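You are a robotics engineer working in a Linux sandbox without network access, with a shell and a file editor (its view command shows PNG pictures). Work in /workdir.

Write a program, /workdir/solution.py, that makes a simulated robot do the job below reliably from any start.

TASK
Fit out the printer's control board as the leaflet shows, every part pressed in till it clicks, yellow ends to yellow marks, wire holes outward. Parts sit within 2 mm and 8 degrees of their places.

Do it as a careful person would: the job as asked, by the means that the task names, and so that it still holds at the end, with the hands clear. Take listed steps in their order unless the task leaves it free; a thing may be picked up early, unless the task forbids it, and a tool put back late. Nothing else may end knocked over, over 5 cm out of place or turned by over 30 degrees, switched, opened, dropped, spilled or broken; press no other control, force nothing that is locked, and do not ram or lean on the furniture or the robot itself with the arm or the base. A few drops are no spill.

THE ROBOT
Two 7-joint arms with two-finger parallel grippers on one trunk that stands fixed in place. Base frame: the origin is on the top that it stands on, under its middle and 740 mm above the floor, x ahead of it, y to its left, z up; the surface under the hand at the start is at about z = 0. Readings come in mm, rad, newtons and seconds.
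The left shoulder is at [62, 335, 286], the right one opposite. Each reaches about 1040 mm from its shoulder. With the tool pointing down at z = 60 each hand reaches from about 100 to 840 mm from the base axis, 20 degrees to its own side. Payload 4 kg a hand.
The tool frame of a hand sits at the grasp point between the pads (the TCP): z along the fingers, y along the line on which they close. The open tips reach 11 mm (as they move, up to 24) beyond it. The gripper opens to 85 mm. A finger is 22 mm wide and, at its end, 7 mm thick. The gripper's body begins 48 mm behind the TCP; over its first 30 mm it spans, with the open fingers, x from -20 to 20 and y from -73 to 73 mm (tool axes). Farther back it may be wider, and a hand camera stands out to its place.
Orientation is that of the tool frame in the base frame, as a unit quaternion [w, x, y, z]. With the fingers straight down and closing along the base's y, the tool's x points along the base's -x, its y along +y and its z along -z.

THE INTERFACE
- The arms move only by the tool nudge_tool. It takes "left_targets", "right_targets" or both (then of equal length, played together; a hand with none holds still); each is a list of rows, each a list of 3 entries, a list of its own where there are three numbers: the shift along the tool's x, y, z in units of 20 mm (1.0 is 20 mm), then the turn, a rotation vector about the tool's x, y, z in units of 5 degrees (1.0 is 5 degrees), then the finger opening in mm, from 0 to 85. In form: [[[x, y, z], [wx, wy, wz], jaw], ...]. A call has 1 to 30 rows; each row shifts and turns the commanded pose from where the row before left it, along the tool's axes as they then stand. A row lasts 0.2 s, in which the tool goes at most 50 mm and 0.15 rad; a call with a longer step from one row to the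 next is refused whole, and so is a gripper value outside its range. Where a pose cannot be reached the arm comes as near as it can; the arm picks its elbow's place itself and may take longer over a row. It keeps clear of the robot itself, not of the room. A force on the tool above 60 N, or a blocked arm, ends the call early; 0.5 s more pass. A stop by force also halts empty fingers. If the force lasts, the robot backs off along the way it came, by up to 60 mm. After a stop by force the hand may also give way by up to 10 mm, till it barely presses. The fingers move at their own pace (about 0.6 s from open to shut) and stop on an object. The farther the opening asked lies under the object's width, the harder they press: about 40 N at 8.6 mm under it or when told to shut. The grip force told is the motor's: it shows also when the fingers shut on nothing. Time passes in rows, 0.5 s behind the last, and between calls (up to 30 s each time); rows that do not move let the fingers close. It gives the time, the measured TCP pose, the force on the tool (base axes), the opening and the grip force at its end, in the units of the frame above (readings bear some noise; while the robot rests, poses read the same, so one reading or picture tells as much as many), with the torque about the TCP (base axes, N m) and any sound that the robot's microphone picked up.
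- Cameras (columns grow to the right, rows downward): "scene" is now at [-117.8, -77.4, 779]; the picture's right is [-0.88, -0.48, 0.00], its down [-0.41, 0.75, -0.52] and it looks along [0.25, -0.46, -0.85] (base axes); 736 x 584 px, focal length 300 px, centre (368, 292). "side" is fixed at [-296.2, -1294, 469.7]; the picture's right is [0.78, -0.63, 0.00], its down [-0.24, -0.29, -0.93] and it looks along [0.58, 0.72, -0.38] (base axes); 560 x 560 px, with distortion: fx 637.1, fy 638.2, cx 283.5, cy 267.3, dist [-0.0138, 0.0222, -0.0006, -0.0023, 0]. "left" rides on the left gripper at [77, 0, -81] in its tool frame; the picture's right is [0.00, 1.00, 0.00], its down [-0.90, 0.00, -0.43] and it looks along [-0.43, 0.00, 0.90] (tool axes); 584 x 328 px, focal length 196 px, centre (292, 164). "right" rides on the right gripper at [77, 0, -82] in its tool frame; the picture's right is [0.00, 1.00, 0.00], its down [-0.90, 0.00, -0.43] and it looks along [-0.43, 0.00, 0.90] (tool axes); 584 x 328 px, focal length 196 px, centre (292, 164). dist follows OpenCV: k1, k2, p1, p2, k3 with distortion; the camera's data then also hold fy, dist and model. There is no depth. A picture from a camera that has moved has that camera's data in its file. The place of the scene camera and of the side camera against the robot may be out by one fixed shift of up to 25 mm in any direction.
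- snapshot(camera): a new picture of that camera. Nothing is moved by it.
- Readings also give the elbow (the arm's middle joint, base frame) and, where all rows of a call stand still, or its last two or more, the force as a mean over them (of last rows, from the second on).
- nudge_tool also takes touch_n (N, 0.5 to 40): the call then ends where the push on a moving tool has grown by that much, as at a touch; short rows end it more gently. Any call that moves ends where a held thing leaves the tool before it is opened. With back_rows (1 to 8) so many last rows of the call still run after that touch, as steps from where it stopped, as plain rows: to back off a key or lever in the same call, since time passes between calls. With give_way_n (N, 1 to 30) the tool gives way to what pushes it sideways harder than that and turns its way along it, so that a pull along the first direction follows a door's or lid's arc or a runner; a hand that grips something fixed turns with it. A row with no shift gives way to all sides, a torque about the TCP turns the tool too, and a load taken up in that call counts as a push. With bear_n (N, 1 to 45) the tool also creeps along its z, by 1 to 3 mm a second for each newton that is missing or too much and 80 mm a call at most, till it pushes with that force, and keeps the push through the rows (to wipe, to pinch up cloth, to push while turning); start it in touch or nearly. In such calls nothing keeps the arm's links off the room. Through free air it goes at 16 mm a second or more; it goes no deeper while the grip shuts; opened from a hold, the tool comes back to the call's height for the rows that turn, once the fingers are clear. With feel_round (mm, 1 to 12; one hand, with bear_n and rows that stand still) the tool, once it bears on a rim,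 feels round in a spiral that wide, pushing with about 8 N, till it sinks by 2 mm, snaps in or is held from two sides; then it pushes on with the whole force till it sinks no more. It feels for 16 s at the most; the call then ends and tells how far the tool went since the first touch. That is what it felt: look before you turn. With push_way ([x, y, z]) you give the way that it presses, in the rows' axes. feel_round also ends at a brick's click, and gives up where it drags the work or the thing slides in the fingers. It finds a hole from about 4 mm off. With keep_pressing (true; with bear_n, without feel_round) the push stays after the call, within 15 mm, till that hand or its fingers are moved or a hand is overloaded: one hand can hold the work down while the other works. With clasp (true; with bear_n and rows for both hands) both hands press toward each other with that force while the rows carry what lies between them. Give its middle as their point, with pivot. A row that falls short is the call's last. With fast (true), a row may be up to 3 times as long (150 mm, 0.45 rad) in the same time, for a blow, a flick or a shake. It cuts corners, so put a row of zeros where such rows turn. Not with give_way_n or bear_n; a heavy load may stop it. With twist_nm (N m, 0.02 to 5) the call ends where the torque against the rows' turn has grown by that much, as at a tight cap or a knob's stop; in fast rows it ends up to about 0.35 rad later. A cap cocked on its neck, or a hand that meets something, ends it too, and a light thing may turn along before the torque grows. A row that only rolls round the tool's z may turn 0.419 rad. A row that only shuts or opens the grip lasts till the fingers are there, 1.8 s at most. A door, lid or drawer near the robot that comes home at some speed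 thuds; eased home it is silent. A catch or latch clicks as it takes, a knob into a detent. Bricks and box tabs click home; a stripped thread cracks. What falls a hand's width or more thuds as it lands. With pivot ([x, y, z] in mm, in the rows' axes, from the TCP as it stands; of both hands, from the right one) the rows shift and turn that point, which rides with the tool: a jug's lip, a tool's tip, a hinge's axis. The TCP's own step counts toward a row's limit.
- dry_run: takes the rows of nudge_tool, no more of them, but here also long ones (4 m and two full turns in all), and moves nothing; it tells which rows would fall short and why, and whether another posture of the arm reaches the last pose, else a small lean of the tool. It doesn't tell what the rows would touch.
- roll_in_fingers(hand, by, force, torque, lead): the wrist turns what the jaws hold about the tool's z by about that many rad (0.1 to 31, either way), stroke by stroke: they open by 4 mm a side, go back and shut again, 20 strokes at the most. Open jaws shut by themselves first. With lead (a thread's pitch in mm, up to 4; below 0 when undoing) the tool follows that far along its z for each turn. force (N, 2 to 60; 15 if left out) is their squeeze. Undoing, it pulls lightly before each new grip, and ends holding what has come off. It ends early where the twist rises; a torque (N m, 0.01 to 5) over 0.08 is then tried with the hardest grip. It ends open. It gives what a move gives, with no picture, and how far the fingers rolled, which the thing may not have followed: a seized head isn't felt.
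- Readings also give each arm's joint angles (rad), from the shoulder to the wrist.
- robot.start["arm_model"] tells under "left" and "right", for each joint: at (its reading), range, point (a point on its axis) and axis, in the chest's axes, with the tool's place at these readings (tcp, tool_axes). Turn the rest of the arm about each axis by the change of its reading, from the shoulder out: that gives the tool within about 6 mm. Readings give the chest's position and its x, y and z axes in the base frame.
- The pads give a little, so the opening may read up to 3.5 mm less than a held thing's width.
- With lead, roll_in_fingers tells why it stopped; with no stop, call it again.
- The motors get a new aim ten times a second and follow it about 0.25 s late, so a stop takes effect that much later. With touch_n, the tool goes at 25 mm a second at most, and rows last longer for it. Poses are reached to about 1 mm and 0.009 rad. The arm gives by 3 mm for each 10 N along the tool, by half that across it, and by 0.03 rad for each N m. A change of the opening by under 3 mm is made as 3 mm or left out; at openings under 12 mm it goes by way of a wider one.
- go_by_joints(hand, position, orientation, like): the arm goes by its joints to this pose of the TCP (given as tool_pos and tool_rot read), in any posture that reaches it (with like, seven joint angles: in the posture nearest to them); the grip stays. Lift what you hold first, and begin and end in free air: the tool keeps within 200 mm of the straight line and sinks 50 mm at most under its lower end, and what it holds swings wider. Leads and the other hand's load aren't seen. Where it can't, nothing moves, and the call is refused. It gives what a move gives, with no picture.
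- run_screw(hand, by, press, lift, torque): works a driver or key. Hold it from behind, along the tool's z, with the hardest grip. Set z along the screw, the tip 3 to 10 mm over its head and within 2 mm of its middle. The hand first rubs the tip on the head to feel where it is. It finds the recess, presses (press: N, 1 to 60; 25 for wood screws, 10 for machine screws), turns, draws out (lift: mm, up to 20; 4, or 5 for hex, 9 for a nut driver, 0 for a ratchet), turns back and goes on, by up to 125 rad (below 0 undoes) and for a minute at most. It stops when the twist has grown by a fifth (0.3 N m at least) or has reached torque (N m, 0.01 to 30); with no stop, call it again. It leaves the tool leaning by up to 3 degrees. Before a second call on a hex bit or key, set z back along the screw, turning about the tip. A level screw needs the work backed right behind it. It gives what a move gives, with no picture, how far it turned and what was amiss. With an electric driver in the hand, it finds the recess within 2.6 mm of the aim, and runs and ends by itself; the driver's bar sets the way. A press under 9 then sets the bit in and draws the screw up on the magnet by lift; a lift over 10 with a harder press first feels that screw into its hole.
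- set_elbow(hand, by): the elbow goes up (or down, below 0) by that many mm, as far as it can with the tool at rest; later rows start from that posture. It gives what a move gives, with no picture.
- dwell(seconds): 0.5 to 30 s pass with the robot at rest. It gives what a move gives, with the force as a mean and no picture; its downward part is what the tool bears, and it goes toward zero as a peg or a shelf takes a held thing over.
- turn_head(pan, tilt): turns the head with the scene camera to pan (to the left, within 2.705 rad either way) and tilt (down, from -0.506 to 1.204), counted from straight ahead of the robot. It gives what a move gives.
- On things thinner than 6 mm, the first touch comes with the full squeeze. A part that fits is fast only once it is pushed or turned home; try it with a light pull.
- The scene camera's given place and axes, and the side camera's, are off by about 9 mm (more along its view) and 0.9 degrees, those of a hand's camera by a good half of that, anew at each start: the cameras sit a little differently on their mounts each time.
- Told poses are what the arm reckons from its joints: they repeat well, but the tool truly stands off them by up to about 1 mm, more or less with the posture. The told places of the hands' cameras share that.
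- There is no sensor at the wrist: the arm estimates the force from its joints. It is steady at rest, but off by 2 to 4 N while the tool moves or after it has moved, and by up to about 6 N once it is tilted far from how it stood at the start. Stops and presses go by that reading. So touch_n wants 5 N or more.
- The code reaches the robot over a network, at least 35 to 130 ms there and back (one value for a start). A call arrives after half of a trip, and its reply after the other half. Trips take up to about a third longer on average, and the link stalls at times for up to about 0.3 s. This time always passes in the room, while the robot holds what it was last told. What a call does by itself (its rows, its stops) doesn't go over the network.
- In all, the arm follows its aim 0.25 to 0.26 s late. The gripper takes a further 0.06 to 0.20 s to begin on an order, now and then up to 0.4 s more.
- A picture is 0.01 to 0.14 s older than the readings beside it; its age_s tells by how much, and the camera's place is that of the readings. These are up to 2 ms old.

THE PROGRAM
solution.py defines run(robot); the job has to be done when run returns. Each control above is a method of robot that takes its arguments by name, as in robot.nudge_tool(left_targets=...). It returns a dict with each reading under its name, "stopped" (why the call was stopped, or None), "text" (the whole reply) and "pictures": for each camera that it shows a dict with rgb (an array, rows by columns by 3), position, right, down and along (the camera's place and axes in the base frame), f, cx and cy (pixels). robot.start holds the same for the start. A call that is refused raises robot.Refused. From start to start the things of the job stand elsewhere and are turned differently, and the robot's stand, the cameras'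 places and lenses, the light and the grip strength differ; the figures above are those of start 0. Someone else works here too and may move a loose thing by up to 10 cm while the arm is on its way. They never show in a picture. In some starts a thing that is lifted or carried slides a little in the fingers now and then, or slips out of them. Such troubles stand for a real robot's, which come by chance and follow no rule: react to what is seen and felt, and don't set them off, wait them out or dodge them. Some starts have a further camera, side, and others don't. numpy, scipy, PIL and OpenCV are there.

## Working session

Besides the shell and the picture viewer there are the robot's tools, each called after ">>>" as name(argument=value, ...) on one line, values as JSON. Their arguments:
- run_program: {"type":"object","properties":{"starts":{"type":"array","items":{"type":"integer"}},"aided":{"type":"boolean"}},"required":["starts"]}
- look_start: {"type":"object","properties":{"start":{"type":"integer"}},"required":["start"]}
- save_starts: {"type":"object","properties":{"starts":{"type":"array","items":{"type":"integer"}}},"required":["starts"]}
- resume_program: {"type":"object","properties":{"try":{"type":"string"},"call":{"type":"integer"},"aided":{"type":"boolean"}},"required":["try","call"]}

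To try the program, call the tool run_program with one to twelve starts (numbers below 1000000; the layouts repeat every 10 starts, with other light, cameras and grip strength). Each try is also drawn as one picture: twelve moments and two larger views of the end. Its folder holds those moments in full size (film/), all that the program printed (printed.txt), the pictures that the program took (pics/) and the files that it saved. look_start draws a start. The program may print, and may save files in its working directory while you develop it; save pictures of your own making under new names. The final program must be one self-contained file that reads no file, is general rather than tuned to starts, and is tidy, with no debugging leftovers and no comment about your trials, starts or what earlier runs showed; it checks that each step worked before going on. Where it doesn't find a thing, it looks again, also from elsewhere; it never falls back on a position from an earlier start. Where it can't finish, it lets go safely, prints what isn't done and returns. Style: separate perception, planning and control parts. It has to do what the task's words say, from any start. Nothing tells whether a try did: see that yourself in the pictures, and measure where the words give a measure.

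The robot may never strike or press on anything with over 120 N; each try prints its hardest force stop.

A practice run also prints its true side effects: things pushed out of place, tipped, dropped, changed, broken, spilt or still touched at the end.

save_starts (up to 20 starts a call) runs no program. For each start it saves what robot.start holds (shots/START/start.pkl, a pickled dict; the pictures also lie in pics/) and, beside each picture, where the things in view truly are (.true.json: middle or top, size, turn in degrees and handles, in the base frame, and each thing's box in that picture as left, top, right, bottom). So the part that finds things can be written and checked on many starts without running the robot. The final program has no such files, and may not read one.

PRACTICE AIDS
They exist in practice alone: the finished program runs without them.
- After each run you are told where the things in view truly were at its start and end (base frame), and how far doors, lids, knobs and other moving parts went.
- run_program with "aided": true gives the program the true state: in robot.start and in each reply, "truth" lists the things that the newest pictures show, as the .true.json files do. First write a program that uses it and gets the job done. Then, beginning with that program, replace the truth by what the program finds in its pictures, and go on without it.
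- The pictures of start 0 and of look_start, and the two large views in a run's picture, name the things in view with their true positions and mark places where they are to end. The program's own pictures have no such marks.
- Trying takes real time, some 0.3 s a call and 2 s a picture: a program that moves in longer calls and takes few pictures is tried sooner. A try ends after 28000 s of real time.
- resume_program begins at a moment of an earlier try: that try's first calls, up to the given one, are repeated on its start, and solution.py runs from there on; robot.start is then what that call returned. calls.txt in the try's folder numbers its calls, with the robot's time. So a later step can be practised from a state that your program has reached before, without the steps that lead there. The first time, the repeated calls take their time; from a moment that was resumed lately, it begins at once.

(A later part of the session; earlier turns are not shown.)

```bash
cd /workdir && for a in "64 505 560" "64 1510 1580" "68 465 520" "68 958 1010" "89 528 580"; do set -- $a; echo "=== $1"; W=170 dev/lg 34.$1 $2 $3 | grep -v " go \|ELBOW\|BOARD\|ease<\|draw_back\|CARRY\|_aim\|depth\|PRESS" | head -16; done
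```

```text
=== 64
 view 80 _confirm<_take
 CONF d057_conf 80 [-0.1 -0.9 -0.] 0.6deg expl 0.79 TRUE stepper driver d[0.2 1.4 0.] yaw137.0 tilt0
 #372 782 nu2 r [353.5 -46.7 37.4] F [0.4 0.7 -1.6] g 24.8 t10 _take
 #373 783 nu3 r [353.2 -46.8 37.6] F [-0.4 0.9 -1.2] g 10.8 grip<_take
 #374 785 nu5 r [353.3 -47.2 82.8] F [0.1 2.5 -1.4] g 10.8 _lift<_take
 #376 789 nu13 r [256.5 -47.8 81.1] F [0.9 0.6 -0.3] g 10.8 _carry<_c
 #377 793 nu15 r [179.7 -63.7 80.1] F [0.2 2.2 -0.9] g 10.8 _carry<_c
 #378 794 nu10 r [164.6 -79.5 81.4] F [0. 2.2 -1.1] g 0.0 STOP: the held thing left the tool; the commanded pose is now the measured one {'stopped in row 4 (right hand)':
 #379 795 nu3 r [164.6 -79.5 81.4] F [0. 2.4 -1.] g 0.0 grip<_carry
!!! Y: the right hand lost its part
 REC d058_rec [82, 83, 84] [288.6 10.2 7.2] up [-0. 1. -0.2] [('stepper ', 0.69, 9642), ('stepper ', 0.61, 10677), ('stepper ', 0.56, 11273)] 3.1s TRUE stepper driver d[0
 MOVE d059_plan Y stepper driver [288.6 10.2 7.2] right h0 tilt 0>0 cost 7.8 [3.4 3.8] [358.5 -48.3] 1.7s pad [9.8 0. 20.9]
 #391 813 nu2 r [341.1 -64. 116.4] F [1.3 1.4 -1.3] g 25.2 _reach
 #394 820 nu2 r [302.2 4.2 63.4] F [-0.7 1. -0.1] g 25.2 _reach
 view 85 _confirm<_take
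 CONF d060_conf 85 [-0.6 0.1 -0.] 0.8deg expl 0.53 TRUE stepper driver d[1.1 -0.2 -0.2] yaw148.0 tilt100
=== 64
 #1047 1955 nu1 r [378.8 -346.5 47.3] F [0.5 2.5 0.4] g 24.0 t10 _take
 #1048 1956 nu3 r [378.8 -346.6 47.3] F [0.7 2.5 0.1] g 12.0 grip<_take
 #1049 1958 nu5 r [379. -346.6 92.5] F [1.1 2.1 -0.5] g 12.0 _lift<_take
 #1051 1963 nu12 r [231.6 -458.1 79.4] F [0. 2.9 -1.9] g 12.0 _carry<_c
 #1052 1966 nu10 r [137.9 -573.9 74.] F [-0.2 2.7 -0.4] g 12.0 _carry<_c
 #1053 1968 se r [138.2 -573.2 73.3] F [-0.5 2. -1.4] g 12.0 hold_elbow_up<_h
 #1054 1969 nu10 r [110.8 -606. 72.1] F [0. 1.6 0.1] g 1.6 STOP: the held thing left the tool; the commanded pose is now the measured one {'stopped in row 4 (right hand)'
 #1055 1970 nu3 r [111.1 -605.9 72.] F [0.8 2.4 -0.4] g 0.0 grip<_carry
!!! FANS: the right hand lost its part
 REC d169_rec [212, 211, 213] [79.5 -502.7 15.7] up [1. -0. 0.] [('fan brid', 0.78, 11315), ('fan brid', 0.15, 39717), ('fan brid', 0.17, 39732)] 6.5s TRUE fan bridge d[0
 MOVE d170_plan FANS fan bridge [79.5 -502.7 15.7] right h2 tilt 54>36 cost 8.9 [4. 2.2] [284. -572.] 1.5s pad [17. 0. 28.9]
 #1071 2010 nu2 r [-46.1 -492. 113.7] F [0.3 0.8 -3.] g 24.0 _reach
 #1075 2021 nu2 r [23.2 -571.1 69.] F [0.9 -0.1 -1.2] g 24.0 _reach
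 view 214 _confirm<_take
 CONF d171_conf 214 [0.9 0.8 -0.2] 0.7deg expl 0.66 TRUE fan bridge d[-0.5 -0.1 0.5] yaw-108.0 tilt90
 #1077 2024 nu7 r [48.9 -577.4 46.1] F [1.4 1.6 -1.] g 24.0 t11 feel_along<_get_round
=== 68
 view 67 _confirm<_take
 CONF d046_conf 67 [0.1 -0. 0.] 0.2deg expl 0.77 TRUE stepper driver d[-0.3 -0.5 0.1] yaw-22.0 tilt180
 #342 697 nu2 l [41.8 -131.7 32.6] F [-0.2 -0.2 -0.2] g 32.8 t10 _take
 #343 699 nu3 l [42.1 -131.8 32.8] F [0. -0.1 0.4] g 20.4 grip<_take
 #344 700 nu5 l [42.3 -131.7 78.6] F [-1.4 1.9 -1.] g 20.4 _lift<_take
 #346 706 nu20 l [145. -46.7 75.5] F [-1.2 0. 1.9] g 20.4 _carry<_c
 #347 709 nu24 l [184.5 -20.2 72.3] F [-2.2 0.5 1.6] g 9.7 STOP: the held thing left the tool; the commanded pose is now the measured one {'stopped in row 10 (left hand)'
 #348 710 nu3 l [184.5 -19.9 72.2] F [-1.7 0.1 1.3] g 0.0 grip<_carry
!!! X: the left hand lost its part
 REC d047_rec [70, 69] [73.7 -6.8 11.] up [-0. -0. -1.] [('stepper ', 0.82, 288), ('extruder', 0.71, 434), ('stepper ', 0.7, 486)] 1.8s TRUE stepper driver d[0.3 -0.2 0.]
 REC d048_rec [70, 69] [73.7 -6.8 11.] up [-0. -0. -1.] [('stepper ', 0.82, 288), ('extruder', 0.71, 434), ('stepper ', 0.7, 486)] 1.6s TRUE stepper driver d[0.3 -0.2 0.]
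 REC d049_rec [70, 69] [73.7 -6.8 11.] up [-0. -0. -1.] [('stepper ', 0.82, 288), ('extruder', 0.71, 434), ('stepper ', 0.7, 486)] 1.7s TRUE stepper driver d[0.3 -0.2 0.]
 MOVE d050_plan X stepper driver [73.7 -6.8 11.] right h3 tilt 48>48 cost 14.7 [4. 4.] [356. -44.] 1.8s pad [-3. -0. 16.9]
 #387 806 nu4 r [106.2 3.5 52.4] F [3.1 0.6 -0.5] g 26.7 _reach
 view 76 _confirm<_take
 CONF d051_conf 76 [0. -0.2 0.] 0.5deg expl 0.91 TRUE stepper driver d[0.2 -0. 0.] yaw109.0 tilt180
=== 68
 #688 1268 nu2 r [374.4 -94.2 25.9] F [0.9 1.2 2.5] g 30.8 t10 _take
 #689 1270 nu3 r [374.3 -94.2 25.9] F [0.4 0.9 2.6] g 19.2 grip<_take
 #690 1271 nu5 r [374.5 -94.7 71.3] F [-0.1 1.8 2.3] g 19.2 _lift<_take
 #692 1276 nu12 r [287. 25.4 76.3] F [-1.5 1.8 1.5] g 19.2 _carry<_c
 #693 1278 nu12 r [258.6 68.3 77.6] F [-2.4 0.4 1.8] g 8.0 STOP: the held thing left the tool; the commanded pose is now the measured one {'stopped in row 7 (right hand)'
 #694 1279 nu3 r [258.6 68.2 77.4] F [-2.6 0.5 1.4] g 0.0 grip<_carry
!!! RELAY: the right hand lost its part
 REC d111_rec [138, 139] [418.1 33.5 7.8] up [0. 1. 0.] [('relay', 0.78, 1701), ('relay', 0.74, 1955), ('relay', 0.71, 2114)] 1.9s TRUE plug-in relay d[0.9 -0.5 0.2] yaw2
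 REC d112_rec [138, 139] [418.1 33.5 7.8] up [0. 1. 0.] [('relay', 0.78, 1701), ('relay', 0.74, 1955), ('relay', 0.71, 2114)] 1.8s TRUE plug-in relay d[0.9 -0.5 0.2] yaw2
 REC d113_rec [138, 139] [418.1 33.5 7.8] up [0. 1. 0.] [('relay', 0.78, 1701), ('relay', 0.74, 1955), ('relay', 0.71, 2114)] 1.8s TRUE plug-in relay d[0.9 -0.5 0.2] yaw2
 MOVE d114_plan RELAY relay [418.1 33.5 7.8] right h0 tilt 2>2 cost 5.5 [4. 4.] [381.3 -120.8] 1.5s pad [0.2 0. 20.4]
 #721 1316 nu2 r [340.7 77.1 116.8] F [-1.4 1. 1.9] g 31.2 _reach
 #724 1324 nu2 r [420.7 29.5 63.9] F [-1. 0.8 1.1] g 31.2 _reach
 view 144 _confirm<_take
 CONF d115_conf 144 [0.2 -0.1 0.] 0.2deg expl 0.80 TRUE plug-in relay d[0.7 -0.4 0.2] yaw24.0 tilt90
 #726 1326 nu7 r [420.3 30.1 27.7] F [-2.8 -0.1 1.9] g 31.2 t11 feel_along<_get_round
=== 89
 #383 777 nu2 r [18.2 -519.6 22.3] F [-1.3 -3.9 -1.3] g 25.2 t10 _take
 #384 779 nu3 r [18.2 -519.5 22.3] F [0.2 -3.1 -2.5] g 13.2 grip<_take
 #385 780 nu5 r [18.3 -519.5 67.7] F [-0.3 -2.9 -1.3] g 13.2 _lift<_take
 #387 788 nu26 r [158.1 -449.8 75.] F [4. -0.3 -0.3] g 13.2 _carry<_c
 #388 790 nu20 r [207.2 -419.6 76.8] F [3.5 0.4 -0.8] g 2.5 STOP: the held thing left the tool; the commanded pose is now the measured one {'stopped in row 11 (right hand
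 #389 792 nu3 r [207.3 -419.3 76.7] F [3.6 0.4 -1.1] g 0.0 grip<_carry
!!! X: the right hand lost its part
 REC d061_rec [83, 84, 85] [138.2 -414.4 7.2] up [-0. -1. -0.2] [('stepper ', 0.71, 1859), ('stepper ', 0.58, 2418), ('stepper ', 0.53, 2743)] 2.9s TRUE stepper driver d[
 MOVE d062_plan X stepper driver [138.2 -414.4 7.2] right h0 tilt 56>44 cost 7.6 [4. 4.] [380. -116.] 1.5s pad [-5. -0. 27.3]
 #410 840 nu2 r [142. -421.2 118.3] F [3.3 1.3 -2.2] g 24.8 _reach
 #412 844 nu2 r [137.1 -465.4 48.1] F [1.7 1.5 0.] g 24.8 _reach
 view 86 _confirm<_take
 CONF d063_conf 86 [0.1 0.7 -0.] 0.3deg expl 0.70 TRUE stepper driver d[-0.3 -0.3 -0.2] yaw-89.0 tilt100
 #414 847 nu7 r [137.3 -437.7 25.7] F [3.3 -1.5 -1.7] g 24.8 t11 feel_along<_get_round
 view 87 _confirm<_take
 CONF d064_conf 87 [-0.1 -0.2 -0.] 0.1deg expl 0.74 TRUE stepper driver d[-0.2 -0.1 -0.2] yaw-89.0 tilt100
```

```bash
cd /workdir; ls; ls src dev; wc -l src/*; cat build.sh; ls runs | tail -30
```

```text
__pycache__
build.sh
dev
kin0.py
listtruth.py
mont.py
pics
runs
shots
solution.py
src
start0
dev:
__pycache__
ba0.py
bm.py
board.pkl
board2.log
board2.pkl
board_fit.py
board_fit2.py
bv.py
cal1.py
cal2.py
cal3.py
corr0r.npy
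crops.py
dimfit.py
e1.py
ex.py
exp_insert.py
extra.py
extra_base.py
extra_resume.py
fm.py
fm2.py
fv.py
he0.py
hook.py
hs.py
hv.py
ins.py
lg
load.py
parts0.py
parts1.py
parts2.py
pv.py
py
rc.py
rv.py
sheet.py
slides.py
solution_032.py
st_seat.py
store.py
sub.py
sur.pkl
sv.py
t1.py
t2.py
t3.py
t4.py
t5.py
t6.py
t_blob.py
t_br.py
t_cal.py
t_cal2.py
t_car.py
t_carry.py
t_chain.py
t_col.py
t_comp.py
t_fol.py
t_furn.py
t_grasp.py
t_hand.py
t_hand2.py
t_hold.py
t_hole.py
t_insp.py
t_jit.py
t_mask.py
t_mount.py
t_mount2.py
t_moves.py
t_off.py
t_plan.py
t_press.py
t_rec.py
t_replan.py
t_rests.py
t_route.py
t_shift.py
t_slide.py
t_stop.py
t_way2.py
truth.pkl
truth.py
vi.py
vp.py
vs.py
x0.npy
xlib.py

src:
a_base.py
b_shapes.py
b_things.py
c_fit.py
d_camera.py
e_scene.py
e_things.py
f_plan.py
g_grasp.py
g_moves.py
g_views.py
h_control.py
i_scout.py
j_work.py
    94 src/a_base.py
   115 src/b_shapes.py
   205 src/b_things.py
   243 src/c_fit.py
    93 src/d_camera.py
   226 src/e_scene.py
   380 src/e_things.py
   441 src/f_plan.py
   131 src/g_grasp.py
   461 src/g_moves.py
   101 src/g_views.py
   305 src/h_control.py
   342 src/i_scout.py
   373 src/j_work.py
  3510 total
#!/bin/bash
# build.sh [dev]
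cd /workdir; cat src/*.py > solution.py
if [ "$1" = dev ]; then echo -e "\n\nexec(open('/workdir/dev/hook.py').read())" >> solution.py; fi
python3 -m py_compile solution.py && wc -l solution.py
032_start44
032_start45
032_start46
032_start47
032_start48
032_start59
033_start50
033_start51
033_start52
033_start53
033_start54
033_start55
033_start56
033_start57
033_start58
033_start60
033_start69
033_start79
034_start61
034_start62
034_start63
034_start64
034_start65
034_start66
034_start67
034_start68
034_start70
034_start71
034_start80
034_start89
```

```bash
cd /workdir; cat src/a_base.py src/b_shapes.py src/b_things.py
```

```text
"""Fits out the printer's control board: drivers, fuses, relay, radio, terminal blocks, fan bridge.

Parts of the program, in order: geometry, shapes of the things, perception, planning, control.
Lengths are in mm. A pose is a 4x4 matrix; a part's own z points up when it sits on the board.
"""
import contextlib
import functools
import itertools
from dataclasses import dataclass, field, replace

import cv2
import numpy as np
from scipy import ndimage
from scipy.linalg import block_diag
from scipy.optimize import least_squares
from scipy.spatial import ConvexHull
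from scipy.spatial.transform import Rotation

# ======================================================================================
# Geometry
# ======================================================================================

EX, EY, EZ = np.eye(3)


def pose(rot=None, pos=(0, 0, 0)):
    out = np.eye(4)
    if rot is not None:
        out[:3, :3] = rot
    out[:3, 3] = pos
    return out


def shift(x, y=None, z=None):
    return pose(pos=x if y is None else (x, y, z))


def turn(axis, degrees):
    return pose(Rotation.from_rotvec(np.asarray(axis, float) * np.radians(degrees)).as_matrix())


def inverse(t):
    return pose(t[:3, :3].T, -t[:3, :3].T @ t[:3, 3])


def apply(t, points):
    return np.asarray(points) @ t[:3, :3].T + t[:3, 3]


def twist(v):
    """The pose of a small motion: a shift, then a rotation vector."""
    return pose(Rotation.from_rotvec(v[3:]).as_matrix(), v[:3])


def untwist(t):
    return np.r_[t[:3, 3], Rotation.from_matrix(t[:3, :3]).as_rotvec()]


def apart(a, b):
    """Distance in mm and angle in degrees between two poses."""
    v = untwist(inverse(a) @ b)
    return np.linalg.norm(v[:3]), np.degrees(np.linalg.norm(v[3:]))


def blend(a, b, share):
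    rot = Rotation.from_matrix(a[:3, :3].T @ b[:3, :3]).as_rotvec()
    return pose(a[:3, :3] @ Rotation.from_rotvec(rot * share).as_matrix(),
                a[:3, 3] + share * (b[:3, 3] - a[:3, 3]))


def straight(a, b, step=45.0):
    """Poses along the straight way from a to b, `step` mm or its like in turn apart."""
    mm, degrees = apart(a, b)
    count = int(max(mm, degrees * 5.6) / step) + 1
    return [blend(a, b, (i + 1) / count) for i in range(count)]


def through(poses, step=45.0):
    """The same along the straight ways from each pose to the next."""
    return [at for a, b in zip(poses, poses[1:]) for at in straight(a, b, step)]


def way_along(points):
    """How far each point lies from the first, along the line through them."""
    return np.r_[0, np.linalg.norm(np.diff(points, axis=0), axis=1).cumsum()]


def unit(v):
    return v / np.linalg.norm(v)


def tool_pointing(azimuth, lean):
    """Tool with its camera on the side `azimuth`; lean > 0 tips the wrist toward the camera."""
    return turn(EZ, azimuth) @ turn(EY, lean) @ turn(EX, 180)


# ======================================================================================
# Shapes of the things
# ======================================================================================

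# Colour against the bench top's grey, least and most brightness, most white sheen.
PALETTE = {
    'any': ((1.0, 1.0, 1.0), 0.0, 3.0, 0.0),
    'pcb': ((0.42, 0.85, 0.55), 0.4, 1.4, 0.4),
    'black': ((0.5, 0.5, 0.5), 0.1, 1.5, 0.0),
    'hole': ((0.2, 0.2, 0.2), 0.1, 2.5, 0.0),
    'metal': ((1.4, 1.4, 1.4), 0.22, 2.0, 0.0),
    'white': ((1.8, 1.75, 1.65), 0.3, 1.8, 0.0),
    'print': ((1.2, 1.17, 1.1), 0.3, 2.2, 0.0),
    'yellow': ((1.8, 1.5, 0.3), 0.5, 1.3, 0.5),
    'gold': ((1.5, 1.1, 0.3), 0.3, 1.8, 0.4),
    'red': ((1.6, 0.3, 0.25), 0.5, 1.4, 0.6),
    'blue': ((0.35, 0.65, 1.5), 0.5, 1.4, 0.6),
    'navy': ((0.25, 0.5, 1.0), 0.25, 2.8, 0.3),
    'purple': ((0.65, 0.35, 0.95), 0.35, 1.4, 0.3),
    'orange': ((1.9, 1.0, 0.45), 0.4, 1.3, 0.4),
    'green': ((0.8, 1.55, 0.8), 0.35, 1.3, 0.4),
    'pink': ((1.6, 1.0, 1.15), 0.35, 1.3, 0.2),
    'pins': ((1.1, 0.9, 0.55), 0.25, 2.4, 0.4),
}
MATERIAL = {name: i for i, name in enumerate(PALETTE)}
COLOURS = np.array([v[0] for v in PALETTE.values()], np.float32)
SHADES = np.array([v[1:] for v in PALETTE.values()], np.float32)
CORNER_BITS = np.array(list(itertools.product((0, 1), repeat=3)))
FACE_CORNERS = np.array([[0, 1, 3, 2], [4, 5, 7, 6], [0, 1, 5, 4], [2, 3, 7, 6], [0, 2, 6, 4], [1, 3, 7, 5]])


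def nearest_shade(colours, materials, dim):
    """The nearest look that a material can take, lit or shaded and with some sheen; `dim` deepens the shade."""
    base, (least, most, sheen) = COLOURS[materials], np.moveaxis(SHADES[materials] * (dim, 1, 1), -1, 0)
    tint = base - base.mean(-1, keepdims=True)
    scale = np.clip((colours * tint).sum(-1) / ((tint ** 2).sum(-1) + 1e-6), least, most)
    white = np.clip(colours.mean(-1) - scale * base.mean(-1), 0, sheen)[..., None]
    scale = np.clip(((colours - white) * base).sum(-1) / (base ** 2).sum(-1), least, most)
    return scale[..., None] * base + white


@dataclass
class Box:
    """Middle in x and y, size in x and y, bottom and top. A box with a `face` is a print on it."""
    material: str
    x: float
    y: float
    dx: float
    dy: float
    z0: float
    z1: float
    bevel: float = 0.0
    taper: tuple = (0.0, 0.0, 0.0)
    face: int = None
    group: str = ''

    def hull(self, low, high):
        """Corner points of the box with its bevels and its pointed lower end."""
        if not self.bevel and not any(self.taper):
            return None
        points = []
        for bits in CORNER_BITS:
            corner, inward = np.where(bits, high, low), 1 - 2 * bits
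            cuts = (1 - np.eye(3)) * self.bevel
            if any(self.taper) and not bits[2]:
                cuts = np.array([[*self.taper[:2], 0], [self.bevel, 0, self.taper[2]], [0, self.bevel, self.taper[2]]])
            points.extend(corner + inward * cuts)
        return np.array(points)


def mark(material, x, y, dx, dy, z, group=''):
    return Box(material, x, y, dx, dy, z, z + 0.01, face=5, group=group)


class Shape:
    """A rigid thing made of boxes that can be painted back to front."""

    def __init__(self, boxes):
        self.boxes = boxes
        self.low = np.array([(b.x - b.dx / 2, b.y - b.dy / 2, b.z0) for b in boxes])
        self.high = np.array([(b.x + b.dx / 2, b.y + b.dy / 2, b.z1) for b in boxes])
        self.corners = np.where(CORNER_BITS, self.high[:, None], self.low[:, None])
        self.outline = np.where(CORNER_BITS, self.high.max(0), self.low.min(0))
        self.radius = np.linalg.norm(self.outline[-1] - self.outline[0]) / 2
        self.hulls = [b.hull(low, high) for b, low, high in zip(boxes, self.low, self.high)]
        self.has_face = np.array([[b.face in (None, face) for face in range(6)] for b in boxes])
        self.material = [MATERIAL[b.material] for b in boxes]
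        names = [b.material + b.group for b in boxes]
        self.group = [names.index(name) for name in names]
        self.tree = self._split(np.arange(len(boxes)))

    def _split(self, members):
        if len(members) == 1:
            return int(members[0])
        best = None
        for axis in range(3):
            order = members[np.argsort(self.low[members, axis] + self.high[members, axis])]
            below = np.maximum.accumulate(self.high[order, axis])[:-1]
            above = np.minimum.accumulate(self.low[order, axis][::-1])[::-1][1:]
            score = np.minimum(above - below + 1e-6, 0) - 1e-9 * np.abs(np.arange(len(below)) - len(below) / 2)
            i = int(score.argmax())
            if best is None or score[i] > best[0]:
                best = (score[i], axis, (above[i] + below[i]) / 2, order[:i + 1], order[i + 1:])
        return best[1], best[2], self._split(best[3]), self._split(best[4])

    def back_to_front(self, eye):
        stack = [self.tree]
        while stack:
            node = stack.pop()
            if isinstance(node, int):
                yield node
            else:
                stack.extend(node[2:] if eye[node[0]] < node[1] else node[:1:-1])


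def pin_rows(y, length=6.0):
    boxes = []
    for side in (-y, y):
        boxes += [Box('black', 0, side, 20.2, 2.4, 0, 2.5)]
        boxes += [Box('pins', (i - 3.5) * 2.54, side, 0.64, 0.64, -length, 0) for i in range(8)]
    return boxes


def driver_shape(colour):
    return Shape([Box('purple', 0, 0, 20.2, 15.2, 2.5, 4.1), Box(colour, 2, 0, 12.9, 11, 4.1, 16),
                  Box('yellow', -7.7, 0, 4.2, 10, 4.1, 6.3)] + pin_rows(6.35))


def radio_shape():
    return Shape([Box('navy', 0, 0, 25.7, 24.2, 2.5, 4.2), Box('metal', 2.3, 0, 17, 16, 4.2, 10.2, bevel=0.4),
                  Box('yellow', -10.6, 0, 4.4, 11.8, 4.2, 6.3)] + pin_rows(11))


def fuse_shape(colour):
    boxes = [Box(colour, 0, 0, 18.5, 4.3, 0, 11, bevel=0.3), Box(colour, 0, 0, 19, 5.6, 11, 13, bevel=0.3, group='cap')]
    for side in (-1, 1):
        boxes += [Box('metal', side * 4.6, 0, 5.2, 0.7, -6.5, 0, taper=(1, 0, 1)),
                  Box('any', 0, side * 2.155, 8, 0.01, 3, 8.5, face=2 + (side > 0))]
    return Shape(boxes)


def relay_shape():
    boxes = [Box('white', 0, 0, 19, 15.6, 0, 16, bevel=0.8)]
    for side in (-1, 1):
        boxes += [Box('metal', side * 6, 0, 0.8, 6, -6, 0, taper=(0, 1, 1)),
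                  Box('print', 0, side * 7.805, 12.2, 0.01, 7.9, 10.1, face=2 + (side > 0))]
    return Shape(boxes)


def terminal_shape(colour, poles):
    width = 5.08 * poles
    boxes = [Box(colour, 0, 0, 13.6, width + 2.1, 0, 14, bevel=0.7),
             Box(colour, 0, 0, 6.7, width - 2, -8, 0, taper=(0.9, 0.9, 1.5), group='tongue')]
    for y in (np.arange(poles) - (poles - 1) / 2) * 5.08:
        boxes += [mark('any', 0, y, 3.6, 3.6, 14), Box('hole', -6.805, y, 0.01, 3.2, 2.9, 7.7, face=0)]
    return Shape(boxes)


def bridge_shape():
    boxes = [Box('orange', 0, 0, 32, 176.4, 28.2, 31.1, bevel=0.4)]
    for side in (-1, 1):
        boxes += [Box('orange', 0, side * 82.2, 32, 12, 0, 28.2, group=f'leg{side}'),
                  Box('black', 0, side * 40, 30, 30, 31.1, 39, group=f'fan{side}'), mark('any', 0, side * 40, 26, 26, 39)]
    return Shape(boxes)


def board_shape():
    boxes = [Box('pcb', 0.2, 0, 123.5, 191.4, -1.6, 0), Box('any', -6.4, 0, 19, 19, 0, 1), mark('any', 8, 0, 6, 32, 0)]
    for y in (-60, -30, 0, 30, 60):
        boxes += [Box('black', 35.6, y, 23.2, 17.9, 0, 8.5, group=f'driver{y}'), mark('yellow', 21.5, y, 4.3, 16.1, 0, str(y)),
                  mark('any', 16.5, y, 3.6, 18, 0), mark('any', 52, y, 7, 10, 0), Box('any', 55, y - 15, 7, 7, 0, 7)]
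        boxes += [mark('hole', 35.9, y + side, 18.5, 0.95, 8.5) for side in (-6.35, 6.35)]
    boxes += [Box('black', -4.1, -70, 23.8, 26.9, 0, 8.5, group='radio'), mark('yellow', -18.5, -70, 4.3, 16, 0)]
    boxes += [mark('hole', -4.1, -70 + side, 18.6, 0.95, 8.5) for side in (-11, 11)]
    boxes += [Box('black', -6, -30, 21.9, 17.9, 0, 8, group='relay'), mark('any', -20.5, -30, 5, 18, 0)]
    boxes += [mark('hole', -6 + side, -30, 0.95, 6.2, 8) for side in (-6, 6)]
    for y, colour in ((30, 'yellow'), (54, 'blue'), (78, 'red')):
        boxes += [Box('black', -4.1, y, 21.6, 9, 0, 8.9, group=colour), mark(colour, -20.2, y, 6.5, 15.1, 0, 'label'),
                  mark('any', -20.2, y, 3, 10, 0.01)]
        boxes += [mark('hole', -4.1 + side, y, 5.3, 0.9, 8.9) for side in (-4.6, 4.6)]
    for y, colour, width in ((-62, 'green', 13.3), (-22, 'green', 13.3), (22, 'orange', 23.4), (66, 'orange', 23.4)):
        boxes += [Box(colour, -48, y, 12, width, 0, 10, group=str(y)), mark('hole', -48, y, 7.05, width - 5.1, 10, str(y)),
                  mark('any', -58, y, 4, 22, 0)]
    for side in (-1, 1):
        boxes += [Box('black', 35.9, side * 84.1, 11.6, 6.5, 0, 9, group=f'post{side}')]
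        boxes += [Box('any', x, side * 91, 6, 6, 0, 2) for x in (-58, 58)]
    return Shape(boxes)


BOARD = board_shape()
PLATE = Shape([Box('black', 0, 0, 150, 220, -25.6, -17.6)]
              + [Box('gold', x, y, 7, 7, -17.6, -1.6) for x in (-58, 58) for y in (-91, 91)])
HOLDER = Shape([Box('pink', 0, 0, 96, 180, 0, 13), mark('any', 0, 0, 80, 166, 13)])


@dataclass(eq=False)
class Handle:
    """A block of a part that the fingers can close on, along one of the part's axes.

    It is `shallow` if it gives too little hold for pressing the part in.
    """
    axis: int
    low: tuple
    high: tuple
    shallow: bool = False

    def __post_init__(self):
        self.middle = (np.array(self.low) + self.high) / 2
        self.width = self.high[self.axis] - self.low[self.axis]


def handles(axes, half_x, half_y, z0, z1, x=0.0, y=0.0, shallow=False):
    return [Handle('xyz'.index(a), (x - half_x, y - half_y, z0), (x + half_x, y + half_y, z1), shallow) for a in axes]


@dataclass(eq=False)
class Kind:
    """A sort of part. Its frame is that of its seat on the board; `travel` is how far it goes into it."""
    name: str
    shape: Shape
    colour: str
    handles: list
    travel: float
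    reversible: bool = False

    def __post_init__(self):
        shape = self.shape
        self.body = Shape([box for box in shape.boxes if box.z1 > 0])
        self.middle, self.pale = shape.outline.mean(0), self.colour == 'white'
        volumes = np.prod(shape.high - shape.low, axis=1)
        self.weight_at = volumes @ (shape.low + shape.high) / 2 / volumes.sum()
        points = np.vstack([corners if hull is None else hull for corners, hull, volume
                            in zip(shape.corners, shape.hulls, volumes) if volume > 1.5])
        self.hull = points[ConvexHull(points).vertices]
        self.rests, self.steady_rests = [], []
        for down in np.unique(ConvexHull(self.hull).equations[:, :3].round(3), axis=0):
            rest = self.set_down(pose(Rotation.align_vectors([-EZ], [down])[0].as_matrix()))
            steadiness = self._tipping_angle(rest)
            if steadiness > 6 and all(rest[2, :3] @ other[2, :3] < 0.996 for other in self.rests):
                self.rests.append(rest)
                self.steady_rests += [rest] * (steadiness > 20)
        if len(self.steady_rests) < 3:
            self.steady_rests = self.rests

    def _tipping_angle(self, rest):
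        points, weight = apply(rest, self.hull), apply(rest, self.weight_at)
        foot = cv2.convexHull(points[points[:, 2] < 0.1, :2].astype(np.float32))
        return float(np.degrees(np.arctan2(cv2.pointPolygonTest(foot, weight[:2].tolist(), True), weight[2])))

    def set_down(self, at):
        """The pose moved so that the part's middle is over the origin and it touches z = 0."""
        at = pose(at[:3, :3])
        x, y, _ = apply(at, self.middle)
        return shift(-x, -y, -apply(at, self.hull)[:, 2].min()) @ at

    def balls(self):
        """The part as a few balls, in its own frame."""
        half = self.shape.outline[-1] - self.middle
        count = int(np.ceil(half[1] / 16))
        ys = (2 * np.arange(count) + 1 - count) * half[1] / count
        return np.array([(*(self.middle + y * EY), np.linalg.norm(half / (1, count, 1))) for y in ys])


def driver_kind(name, colour):
    return Kind(name, driver_shape(colour), colour, handles('xy', 6.45, 5.5, 4.1, 16, x=2) + handles('xy', 10.1, 7.6, 0, 4.1), 6)


def fuse_kind(name, colour):
    return Kind(name, fuse_shape(colour), colour, handles('x', 9.4, 2.15, 0, 13) + handles('y', 9.25, 2.5, 0, 13), 6.5, True)


def terminal_kind(name, colour, poles):
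    return Kind(name, terminal_shape(colour, poles), colour, handles('xy', 6.8, 2.54 * poles + 1.05, 0, 14), 8)


STEPPER = driver_kind('stepper driver', 'navy')
EXTRUDER = driver_kind('extruder driver', 'gold')
FUSE_20, FUSE_15, FUSE_10 = fuse_kind('20 A fuse', 'yellow'), fuse_kind('15 A fuse', 'blue'), fuse_kind('10 A fuse', 'red')
RELAY = Kind('relay', relay_shape(), 'white', handles('xy', 9.5, 7.8, 0, 16), 6, True)
RADIO = Kind('radio module', radio_shape(), 'navy', handles('xy', 8.5, 8, 4.2, 10.2, x=2.3, shallow=True)
             + handles('x', 12.85, 12.2, 0, 4.2) + handles('y', 12.85, 12.2, 0, 4.2, shallow=True), 6)
NARROW = terminal_kind('narrow terminal block', 'green', 2)
WIDE = terminal_kind('wide terminal block', 'orange', 4)
BRIDGE = Kind('fan bridge', bridge_shape(), 'orange',
              handles('x', 16, 14, 28.2, 31.1) + handles('y', 16, 6, 0, 28, y=82.2) + handles('y', 16, 6, 0, 28, y=-82.2), 9, True)
TERMINALS = (NARROW, WIDE)
KINDS = (STEPPER, EXTRUDER, FUSE_20, FUSE_15, FUSE_10, RELAY, RADIO, NARROW, WIDE, BRIDGE)


@dataclass(eq=False)
class Seat:
    """A place on the board, and the step of the leaflet that fills it."""
    step: int
    label: str
    kind: Kind
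    place: tuple

    @property
    def pose(self):
        return shift(self.place)


@functools.lru_cache(maxsize=8)
def board_with(seats):
    """The board's shape with the parts of these seats in them."""
    return Shape(BOARD.boxes + [replace(box, x=box.x + x, y=box.y + y, z0=box.z0 + z, z1=box.z1 + z, group=box.group + seat.label)
                                for seat in seats for x, y, z in [seat.place] for box in seat.kind.body.boxes])


def leaflet_seats():
    seats = [Seat(2, label, STEPPER, (35.9, y, 8.5)) for label, y in (('X', 60), ('Y', 30), ('Z1', 0), ('Z2', -30))]
    seats += [Seat(2, 'E', EXTRUDER, (35.9, -60, 8.5))]
    seats += [Seat(3, label, kind, (-4.1, y, 8.9))
              for label, kind, y in (('20A', FUSE_20, 30), ('15A', FUSE_15, 54), ('10A', FUSE_10, 78))]
    seats += [Seat(4, 'RELAY', RELAY, (-6, -30, 8)), Seat(5, 'RADIO', RADIO, (-4.1, -70, 8.5))]
    seats += [Seat(6, label, kind, (-48, y, 10))
              for label, kind, y in (('FAN', NARROW, -62), ('HOT END', NARROW, -22), ('BED', WIDE, 22), ('POWER', WIDE, 66))]
    return seats + [Seat(7, 'FANS', BRIDGE, (35.9, 0, 0))]
```

```bash
cd /workdir; cat src/h_control.py
```

```text
# ======================================================================================
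# Control: moving an arm
# ======================================================================================

class Trouble(Exception):
    """A step did not go as planned."""


class NoWay(Trouble):
    """An arm did not get to a pose."""


class NotFound(Trouble):
    """A part was looked for in vain."""


class Slipped(Trouble):
    """A held part left the fingers, or toppled between them."""


MISHAPS = (Trouble, ValueError, cv2.error)
STEADYING_FORCE = 45.0


class Arm:
    """One arm: its readings, its camera and its plain moves.

    Rows count from the commanded pose, round which the measured one scatters; `aim` is the estimate of it.
    """

    def __init__(self, robot, readings, sounds, hand):
        self.robot, self.readings, self.sounds, self.hand = robot, readings, sounds, hand
        self.chain = Chain(robot.start['arm_model'][hand], np.array(readings['chest position']))
        self.aim, self.jaw = self.tool, min(85.0, self.gap)
        self.load = self.held_gap = None
        self.dropped_near = self.tool[:3, 3]
        self.camera = HandCamera(hand)

    def _reading(self, name):
        return np.array(self.readings[f'{self.hand}_{name}'], float)

    @property
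    def tool(self):
        w, x, y, z = self._reading('tool_rot')
        return pose(Rotation.from_quat([x, y, z, w]).as_matrix(), self._reading('tool_pos'))

    @property
    def joints(self):
        return self._reading('joint angles')

    @property
    def gap(self):
        return float(self._reading('finger_gap'))

    @property
    def force(self):
        return self._reading('wrist_force')

    def balls(self):
        """The whole arm as balls."""
        hand = hand_balls(self.gap)
        links = self.chain.link_balls(self.chain.forward(self.joints)[0])[0]
        return np.vstack([self.chain.column, links, placed(hand[hand[:, 3] > 7], self.tool)])

    def _call(self, control, **arguments):
        start = self.tool
        try:
            reply = getattr(self.robot, control)(**arguments)
        except self.robot.Refused as refusal:
            raise NoWay(f'{control} was refused: {refusal}') from None
        self.readings.update(reply)
        self.aim = self.tool
        self.sounds.append(str(reply.get('heard') or ''))
        if self.load is not None and self.gap < min(self.held_gap - 1.8, self.jaw + 2.5):
            load, self.load = self.load, None
            self.grip(0)
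            self.load, self.dropped_near = load if self.gap > 3 else None, (start + self.tool)[:3, 3] / 2
            raise Slipped(f'the {self.hand} hand lost ' + ('its part' if self.load is None else 'its hold'))
        return reply

    def _targets(self, steps):
        """Steps are poses, each relative to the one before."""
        return {f'{self.hand}_targets': [[(v[:3] / 20).tolist(), (np.degrees(v[3:]) / 5).tolist(), float(self.jaw)]
                                         for v in map(untwist, steps)]}

    def can_follow(self, tools):
        try:
            return 'short' not in self.robot.dry_run(**self._targets([inverse(a) @ b for a, b in zip([self.aim, *tools], tools)]))['text']
        except self.robot.Refused:
            return False

    def run_rows(self, steps, **options):
        aim = functools.reduce(np.matmul, steps, self.aim)
        reply = self._call('nudge_tool', **self._targets(steps), **options)
        if not reply['stopped'] and 'bear_n' not in options and max(apart(aim, self.tool)) < 1.6:
            self.aim = blend(aim, self.tool, 0.4)
        return reply

    def follow(self, tools, **options):
        """Goes through the poses, one row each."""
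        for i in range(0, len(tools), 30):
            part = [self.aim, *tools[i:i + 30]]
            reply = self.run_rows([inverse(a) @ b for a, b in zip(part, part[1:])], **options)
            if reply['stopped']:
                break
        return reply

    def line(self, goal, step=45.0, **options):
        return self.follow(straight(self.tool, goal, step), **options)

    def feel_along(self, tools, force):
        """Goes through the poses up to a touch, which counts once it is felt twice. Gives the way that is left."""
        stopped = self.follow(tools, touch_n=force)['stopped']
        if stopped and apart(self.tool, tools[-1])[0] > 1.5:
            nearest = np.argmin([apart(self.tool, tool)[0] for tool in tools])
            self.line(blend(self.tool, tools[0], min(1, 2 / (apart(self.tool, tools[0])[0] + 0.1))))
            self.follow(tools[nearest:], touch_n=force)
        return apart(self.tool, tools[-1])[0]

    def swing(self, postures):
        """Goes through the postures by the joints, in steps short enough to be taken straight."""
        for goal in postures:
            for q in self.chain.split(self.joints, goal):
                reply = self._go_by_joints(q)
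                if reply['stopped'] or np.abs(self.joints - q).max() > 0.45 or apart(self.tool, self.chain.forward(q)[2][0])[0] > 25:
                    raise Trouble(f'the {self.hand} arm did not get to its posture: {reply["stopped"]}')

    def _go_by_joints(self, q):
        """Where the robot refuses this, the tool is led along the same way row by row."""
        tools = self.chain.forward(np.linspace(self.joints, q, 9)[1:])[2]
        x, y, z, w = Rotation.from_matrix(tools[-1, :3, :3]).as_quat().tolist()
        try:
            return self._call('go_by_joints', hand=self.hand, position=tools[-1, :3, 3].tolist(),
                              orientation=[w, x, y, z], like=q.tolist())
        except NoWay:
            return self.follow(through([self.tool, *tools]))

    def hold_elbow_up(self, height):
        """In rows the arm picks its elbow's place itself; this lifts the elbow where it has sunk far under a height."""
        sunk = height - self.chain.forward(self.joints)[0][0, 3, 2]
        if sunk > 45:
            self._call('set_elbow', hand=self.hand, by=float(sunk))

    def open_to(self, gap):
        self.jaw, self.load = float(np.clip(gap, 0, 85)), None
        for _ in range(2):
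            if abs(self.gap - self.jaw) > 1.5:
                self.run_rows([np.eye(4)] * 2)

    def grip(self, width):
        self.jaw = max(0.0, width - 10.0)
        self.run_rows([np.eye(4)] * 3)
        self.held_gap = self.gap

    def press(self, force, travel, **options):
        """Pushes down over about so many mm; the push is slanted against the way that the arm gives."""
        way = -unit(travel * EZ + self.chain.give(self.joints) @ EZ * max(force - self.force[2], 0))
        return self.run_rows([np.eye(4)] * 4, bear_n=force, push_way=(way @ self.tool[:3, :3]).tolist(), **options)

    def ease(self, free):
        """Takes back the push that a press has left. `free` is the force that is read in free air."""
        for _ in range(3):
            if np.linalg.norm(self.force - free) > 6:
                self.line(shift(0.85 * self.chain.give(self.joints) @ (self.force - free)) @ self.tool, 10)

    def work_loose(self, way):
        """Slides what the fingers hold along a level way under a light pull, then pulls harder. Tells whether it came up."""
        start, asked = self.tool[:3, 3], np.zeros(3)
        for _ in range(18):
            moved, pull = self.tool[:3, 3] - start, -self.force
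            if self.gap < self.held_gap - 3:
                return False
            if moved[2] > 9 and pull[2] < 7:
                return True
            if max(pull @ way, pull[2]) > 30:
                break
            sliding = moved @ way < 13
            step = 4.5 * way * sliding + 3 * EZ * (pull[2] < 9 or not sliding)
            asked += step
            self.run_rows([shift(step @ self.tool[:3, :3]), np.eye(4), np.eye(4)])
        self.line(shift(moved * (1, 1, 0) - asked) @ self.tool, 8)
        return False

    def draw_back(self, goal):
        """Goes slowly to a pose out of touch, also where the commanded pose lay off the measured one."""
        for _ in range(3):
            if apart(self.tool, goal)[0] > 3:
                self.line(goal, 8)

    def let_go(self):
        """Lowers what the hand holds till it touches down, and leaves it there."""
        self.line(shift(0, 0, 12 - self.tool[2, 3]) @ self.tool, 6, touch_n=9)
        self.dropped_near = self.tool[:3, 3]
        self.open_to(self.gap + 2 * PICK_OPENING)
        self.draw_back(hover_over(self.tool))

    def look(self, robot_balls):
        picture = self.robot.snapshot(camera=self.hand)['pictures'][self.hand]
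        return self.camera.view(picture, self.tool, self.gap, robot_balls)


def other_hand(hand):
    return HANDS[hand == HANDS[0]]


class Crew:
    """Both arms. One works while the other waits out on its own side."""

    def __init__(self, robot, bench):
        readings = dict(robot.start)
        self.bench, self.sounds = bench, []
        self.arms = {hand: Arm(robot, readings, self.sounds, hand) for hand in HANDS}
        self.parked = set()

    def motion(self, hand, foreseen=False):
        """The planner for one arm; if `foreseen`, with the other arm taken to be out of the way."""
        arm, other = self.arms[hand], self.arms[other_hand(hand)]
        balls = other.chain.column if foreseen and other.hand not in self.parked else other.balls()
        return Motion(arm.chain, self.bench.furniture, self.bench.clutter(), np.vstack([balls, HEAD_POST]), arm.gap, arm.load)

    def look(self, hand):
        arm, other = self.arms[hand], self.arms[other_hand(hand)]
        return arm.look(np.vstack([arm.chain.column, arm.chain.heel, other.balls(), other.chain.heel, HEAD_POST]))

    def go(self, hand, goal):
        self.park(other_hand(hand))
        self.parked.discard(hand)
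        self._travel(hand, goal)

    def park(self, hand):
        if hand in self.parked:
            return
        arm = self.arms[hand]
        side = np.sign(arm.chain.shoulder[1])
        poses = [shift(170, side * 740, 380) @ tool_pointing(azimuth, 0) for azimuth in range(0, 360, 90)]
        motion = self.motion(hand)
        for goal in sorted(poses, key=lambda at: apart(at, arm.tool)[1] / 90 + motion.awkwardness(at))[:3]:
            with contextlib.suppress(NoWay):
                self._travel(hand, goal)
                break
        self.parked.add(hand)

    @contextlib.contextmanager
    def holding_down(self, hand, holder, point):
        """While this lasts, one hand presses a holder on the bench. The other one stays where it is."""
        arm = self.arms[hand]
        arm.open_to(0)
        self.parked.discard(hand)
        try:
            for tool in steadying_poses(self.motion(hand), holder, point)[:20:4]:
                with contextlib.suppress(NoWay):
                    self._travel(hand, shift(0, 0, 25) @ tool)
                    break
            else:
                raise NoWay(f'the {hand} hand could not be brought over the holder')
            arm.line(shift(0, 0, 1) @ tool, 4, touch_n=10)
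            arm.press(STEADYING_FORCE, 4, keep_pressing=True)
            try:
                yield
            finally:
                arm.draw_back(shift(0, 0, 25) @ tool)
        finally:
            self.park(hand)

    def _carry(self, hand, goal):
        """Takes a held part to the goal by a low way, if there is one from whose end the arm can go on down."""
        arm = self.arms[hand]
        for route in Carriage(self.motion(hand), self.bench.board).ways(arm.tool, arm.joints, goal):
            points, _, tools = arm.chain.forward(route[1:])
            tools[-1] = goal
            if arm.can_follow([*tools, shift(0, 0, -30) @ goal]):
                for stage in np.array_split(np.arange(len(tools)), len(tools) // 7 + 1):
                    if arm.follow(through([arm.tool, *tools[stage]]))['stopped']:
                        return False
                    arm.hold_elbow_up(points[stage[-1], 3, 2])
                return max(apart(arm.tool, goal)) < 3
        return False

    def _travel(self, hand, goal):
        arm, trouble = self.arms[hand], None
        for _ in range(3):
            if arm.load is not None and self._carry(hand, goal):
                return
            motion = self.motion(hand)
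            legs = motion.plan(arm.tool, arm.joints, goal)
            if legs is None:
                if motion.way_out(arm.tool, arm.joints) or arm.tool[2, 3] > 300:
                    break
                arm.line(shift(0, 0, 40) @ arm.tool, 8, touch_n=10)
                continue
            try:
                for how, way in legs:
                    if how == 'swing':
                        arm.swing(way)
                    elif max(apart(arm.tool, way)) > 0.5 and arm.line(way)['stopped']:
                        raise Trouble(f'the {hand} arm was stopped: {arm.readings["stopped"]}')
            except Slipped:
                raise
            except Trouble as stop:
                trouble = stop
            if max(apart(arm.tool, goal)) < 3:
                return
        raise NoWay(f'the {hand} hand found no way to {goal[:3, 3].round()}' + (f' ({trouble})' if trouble else ''))
```

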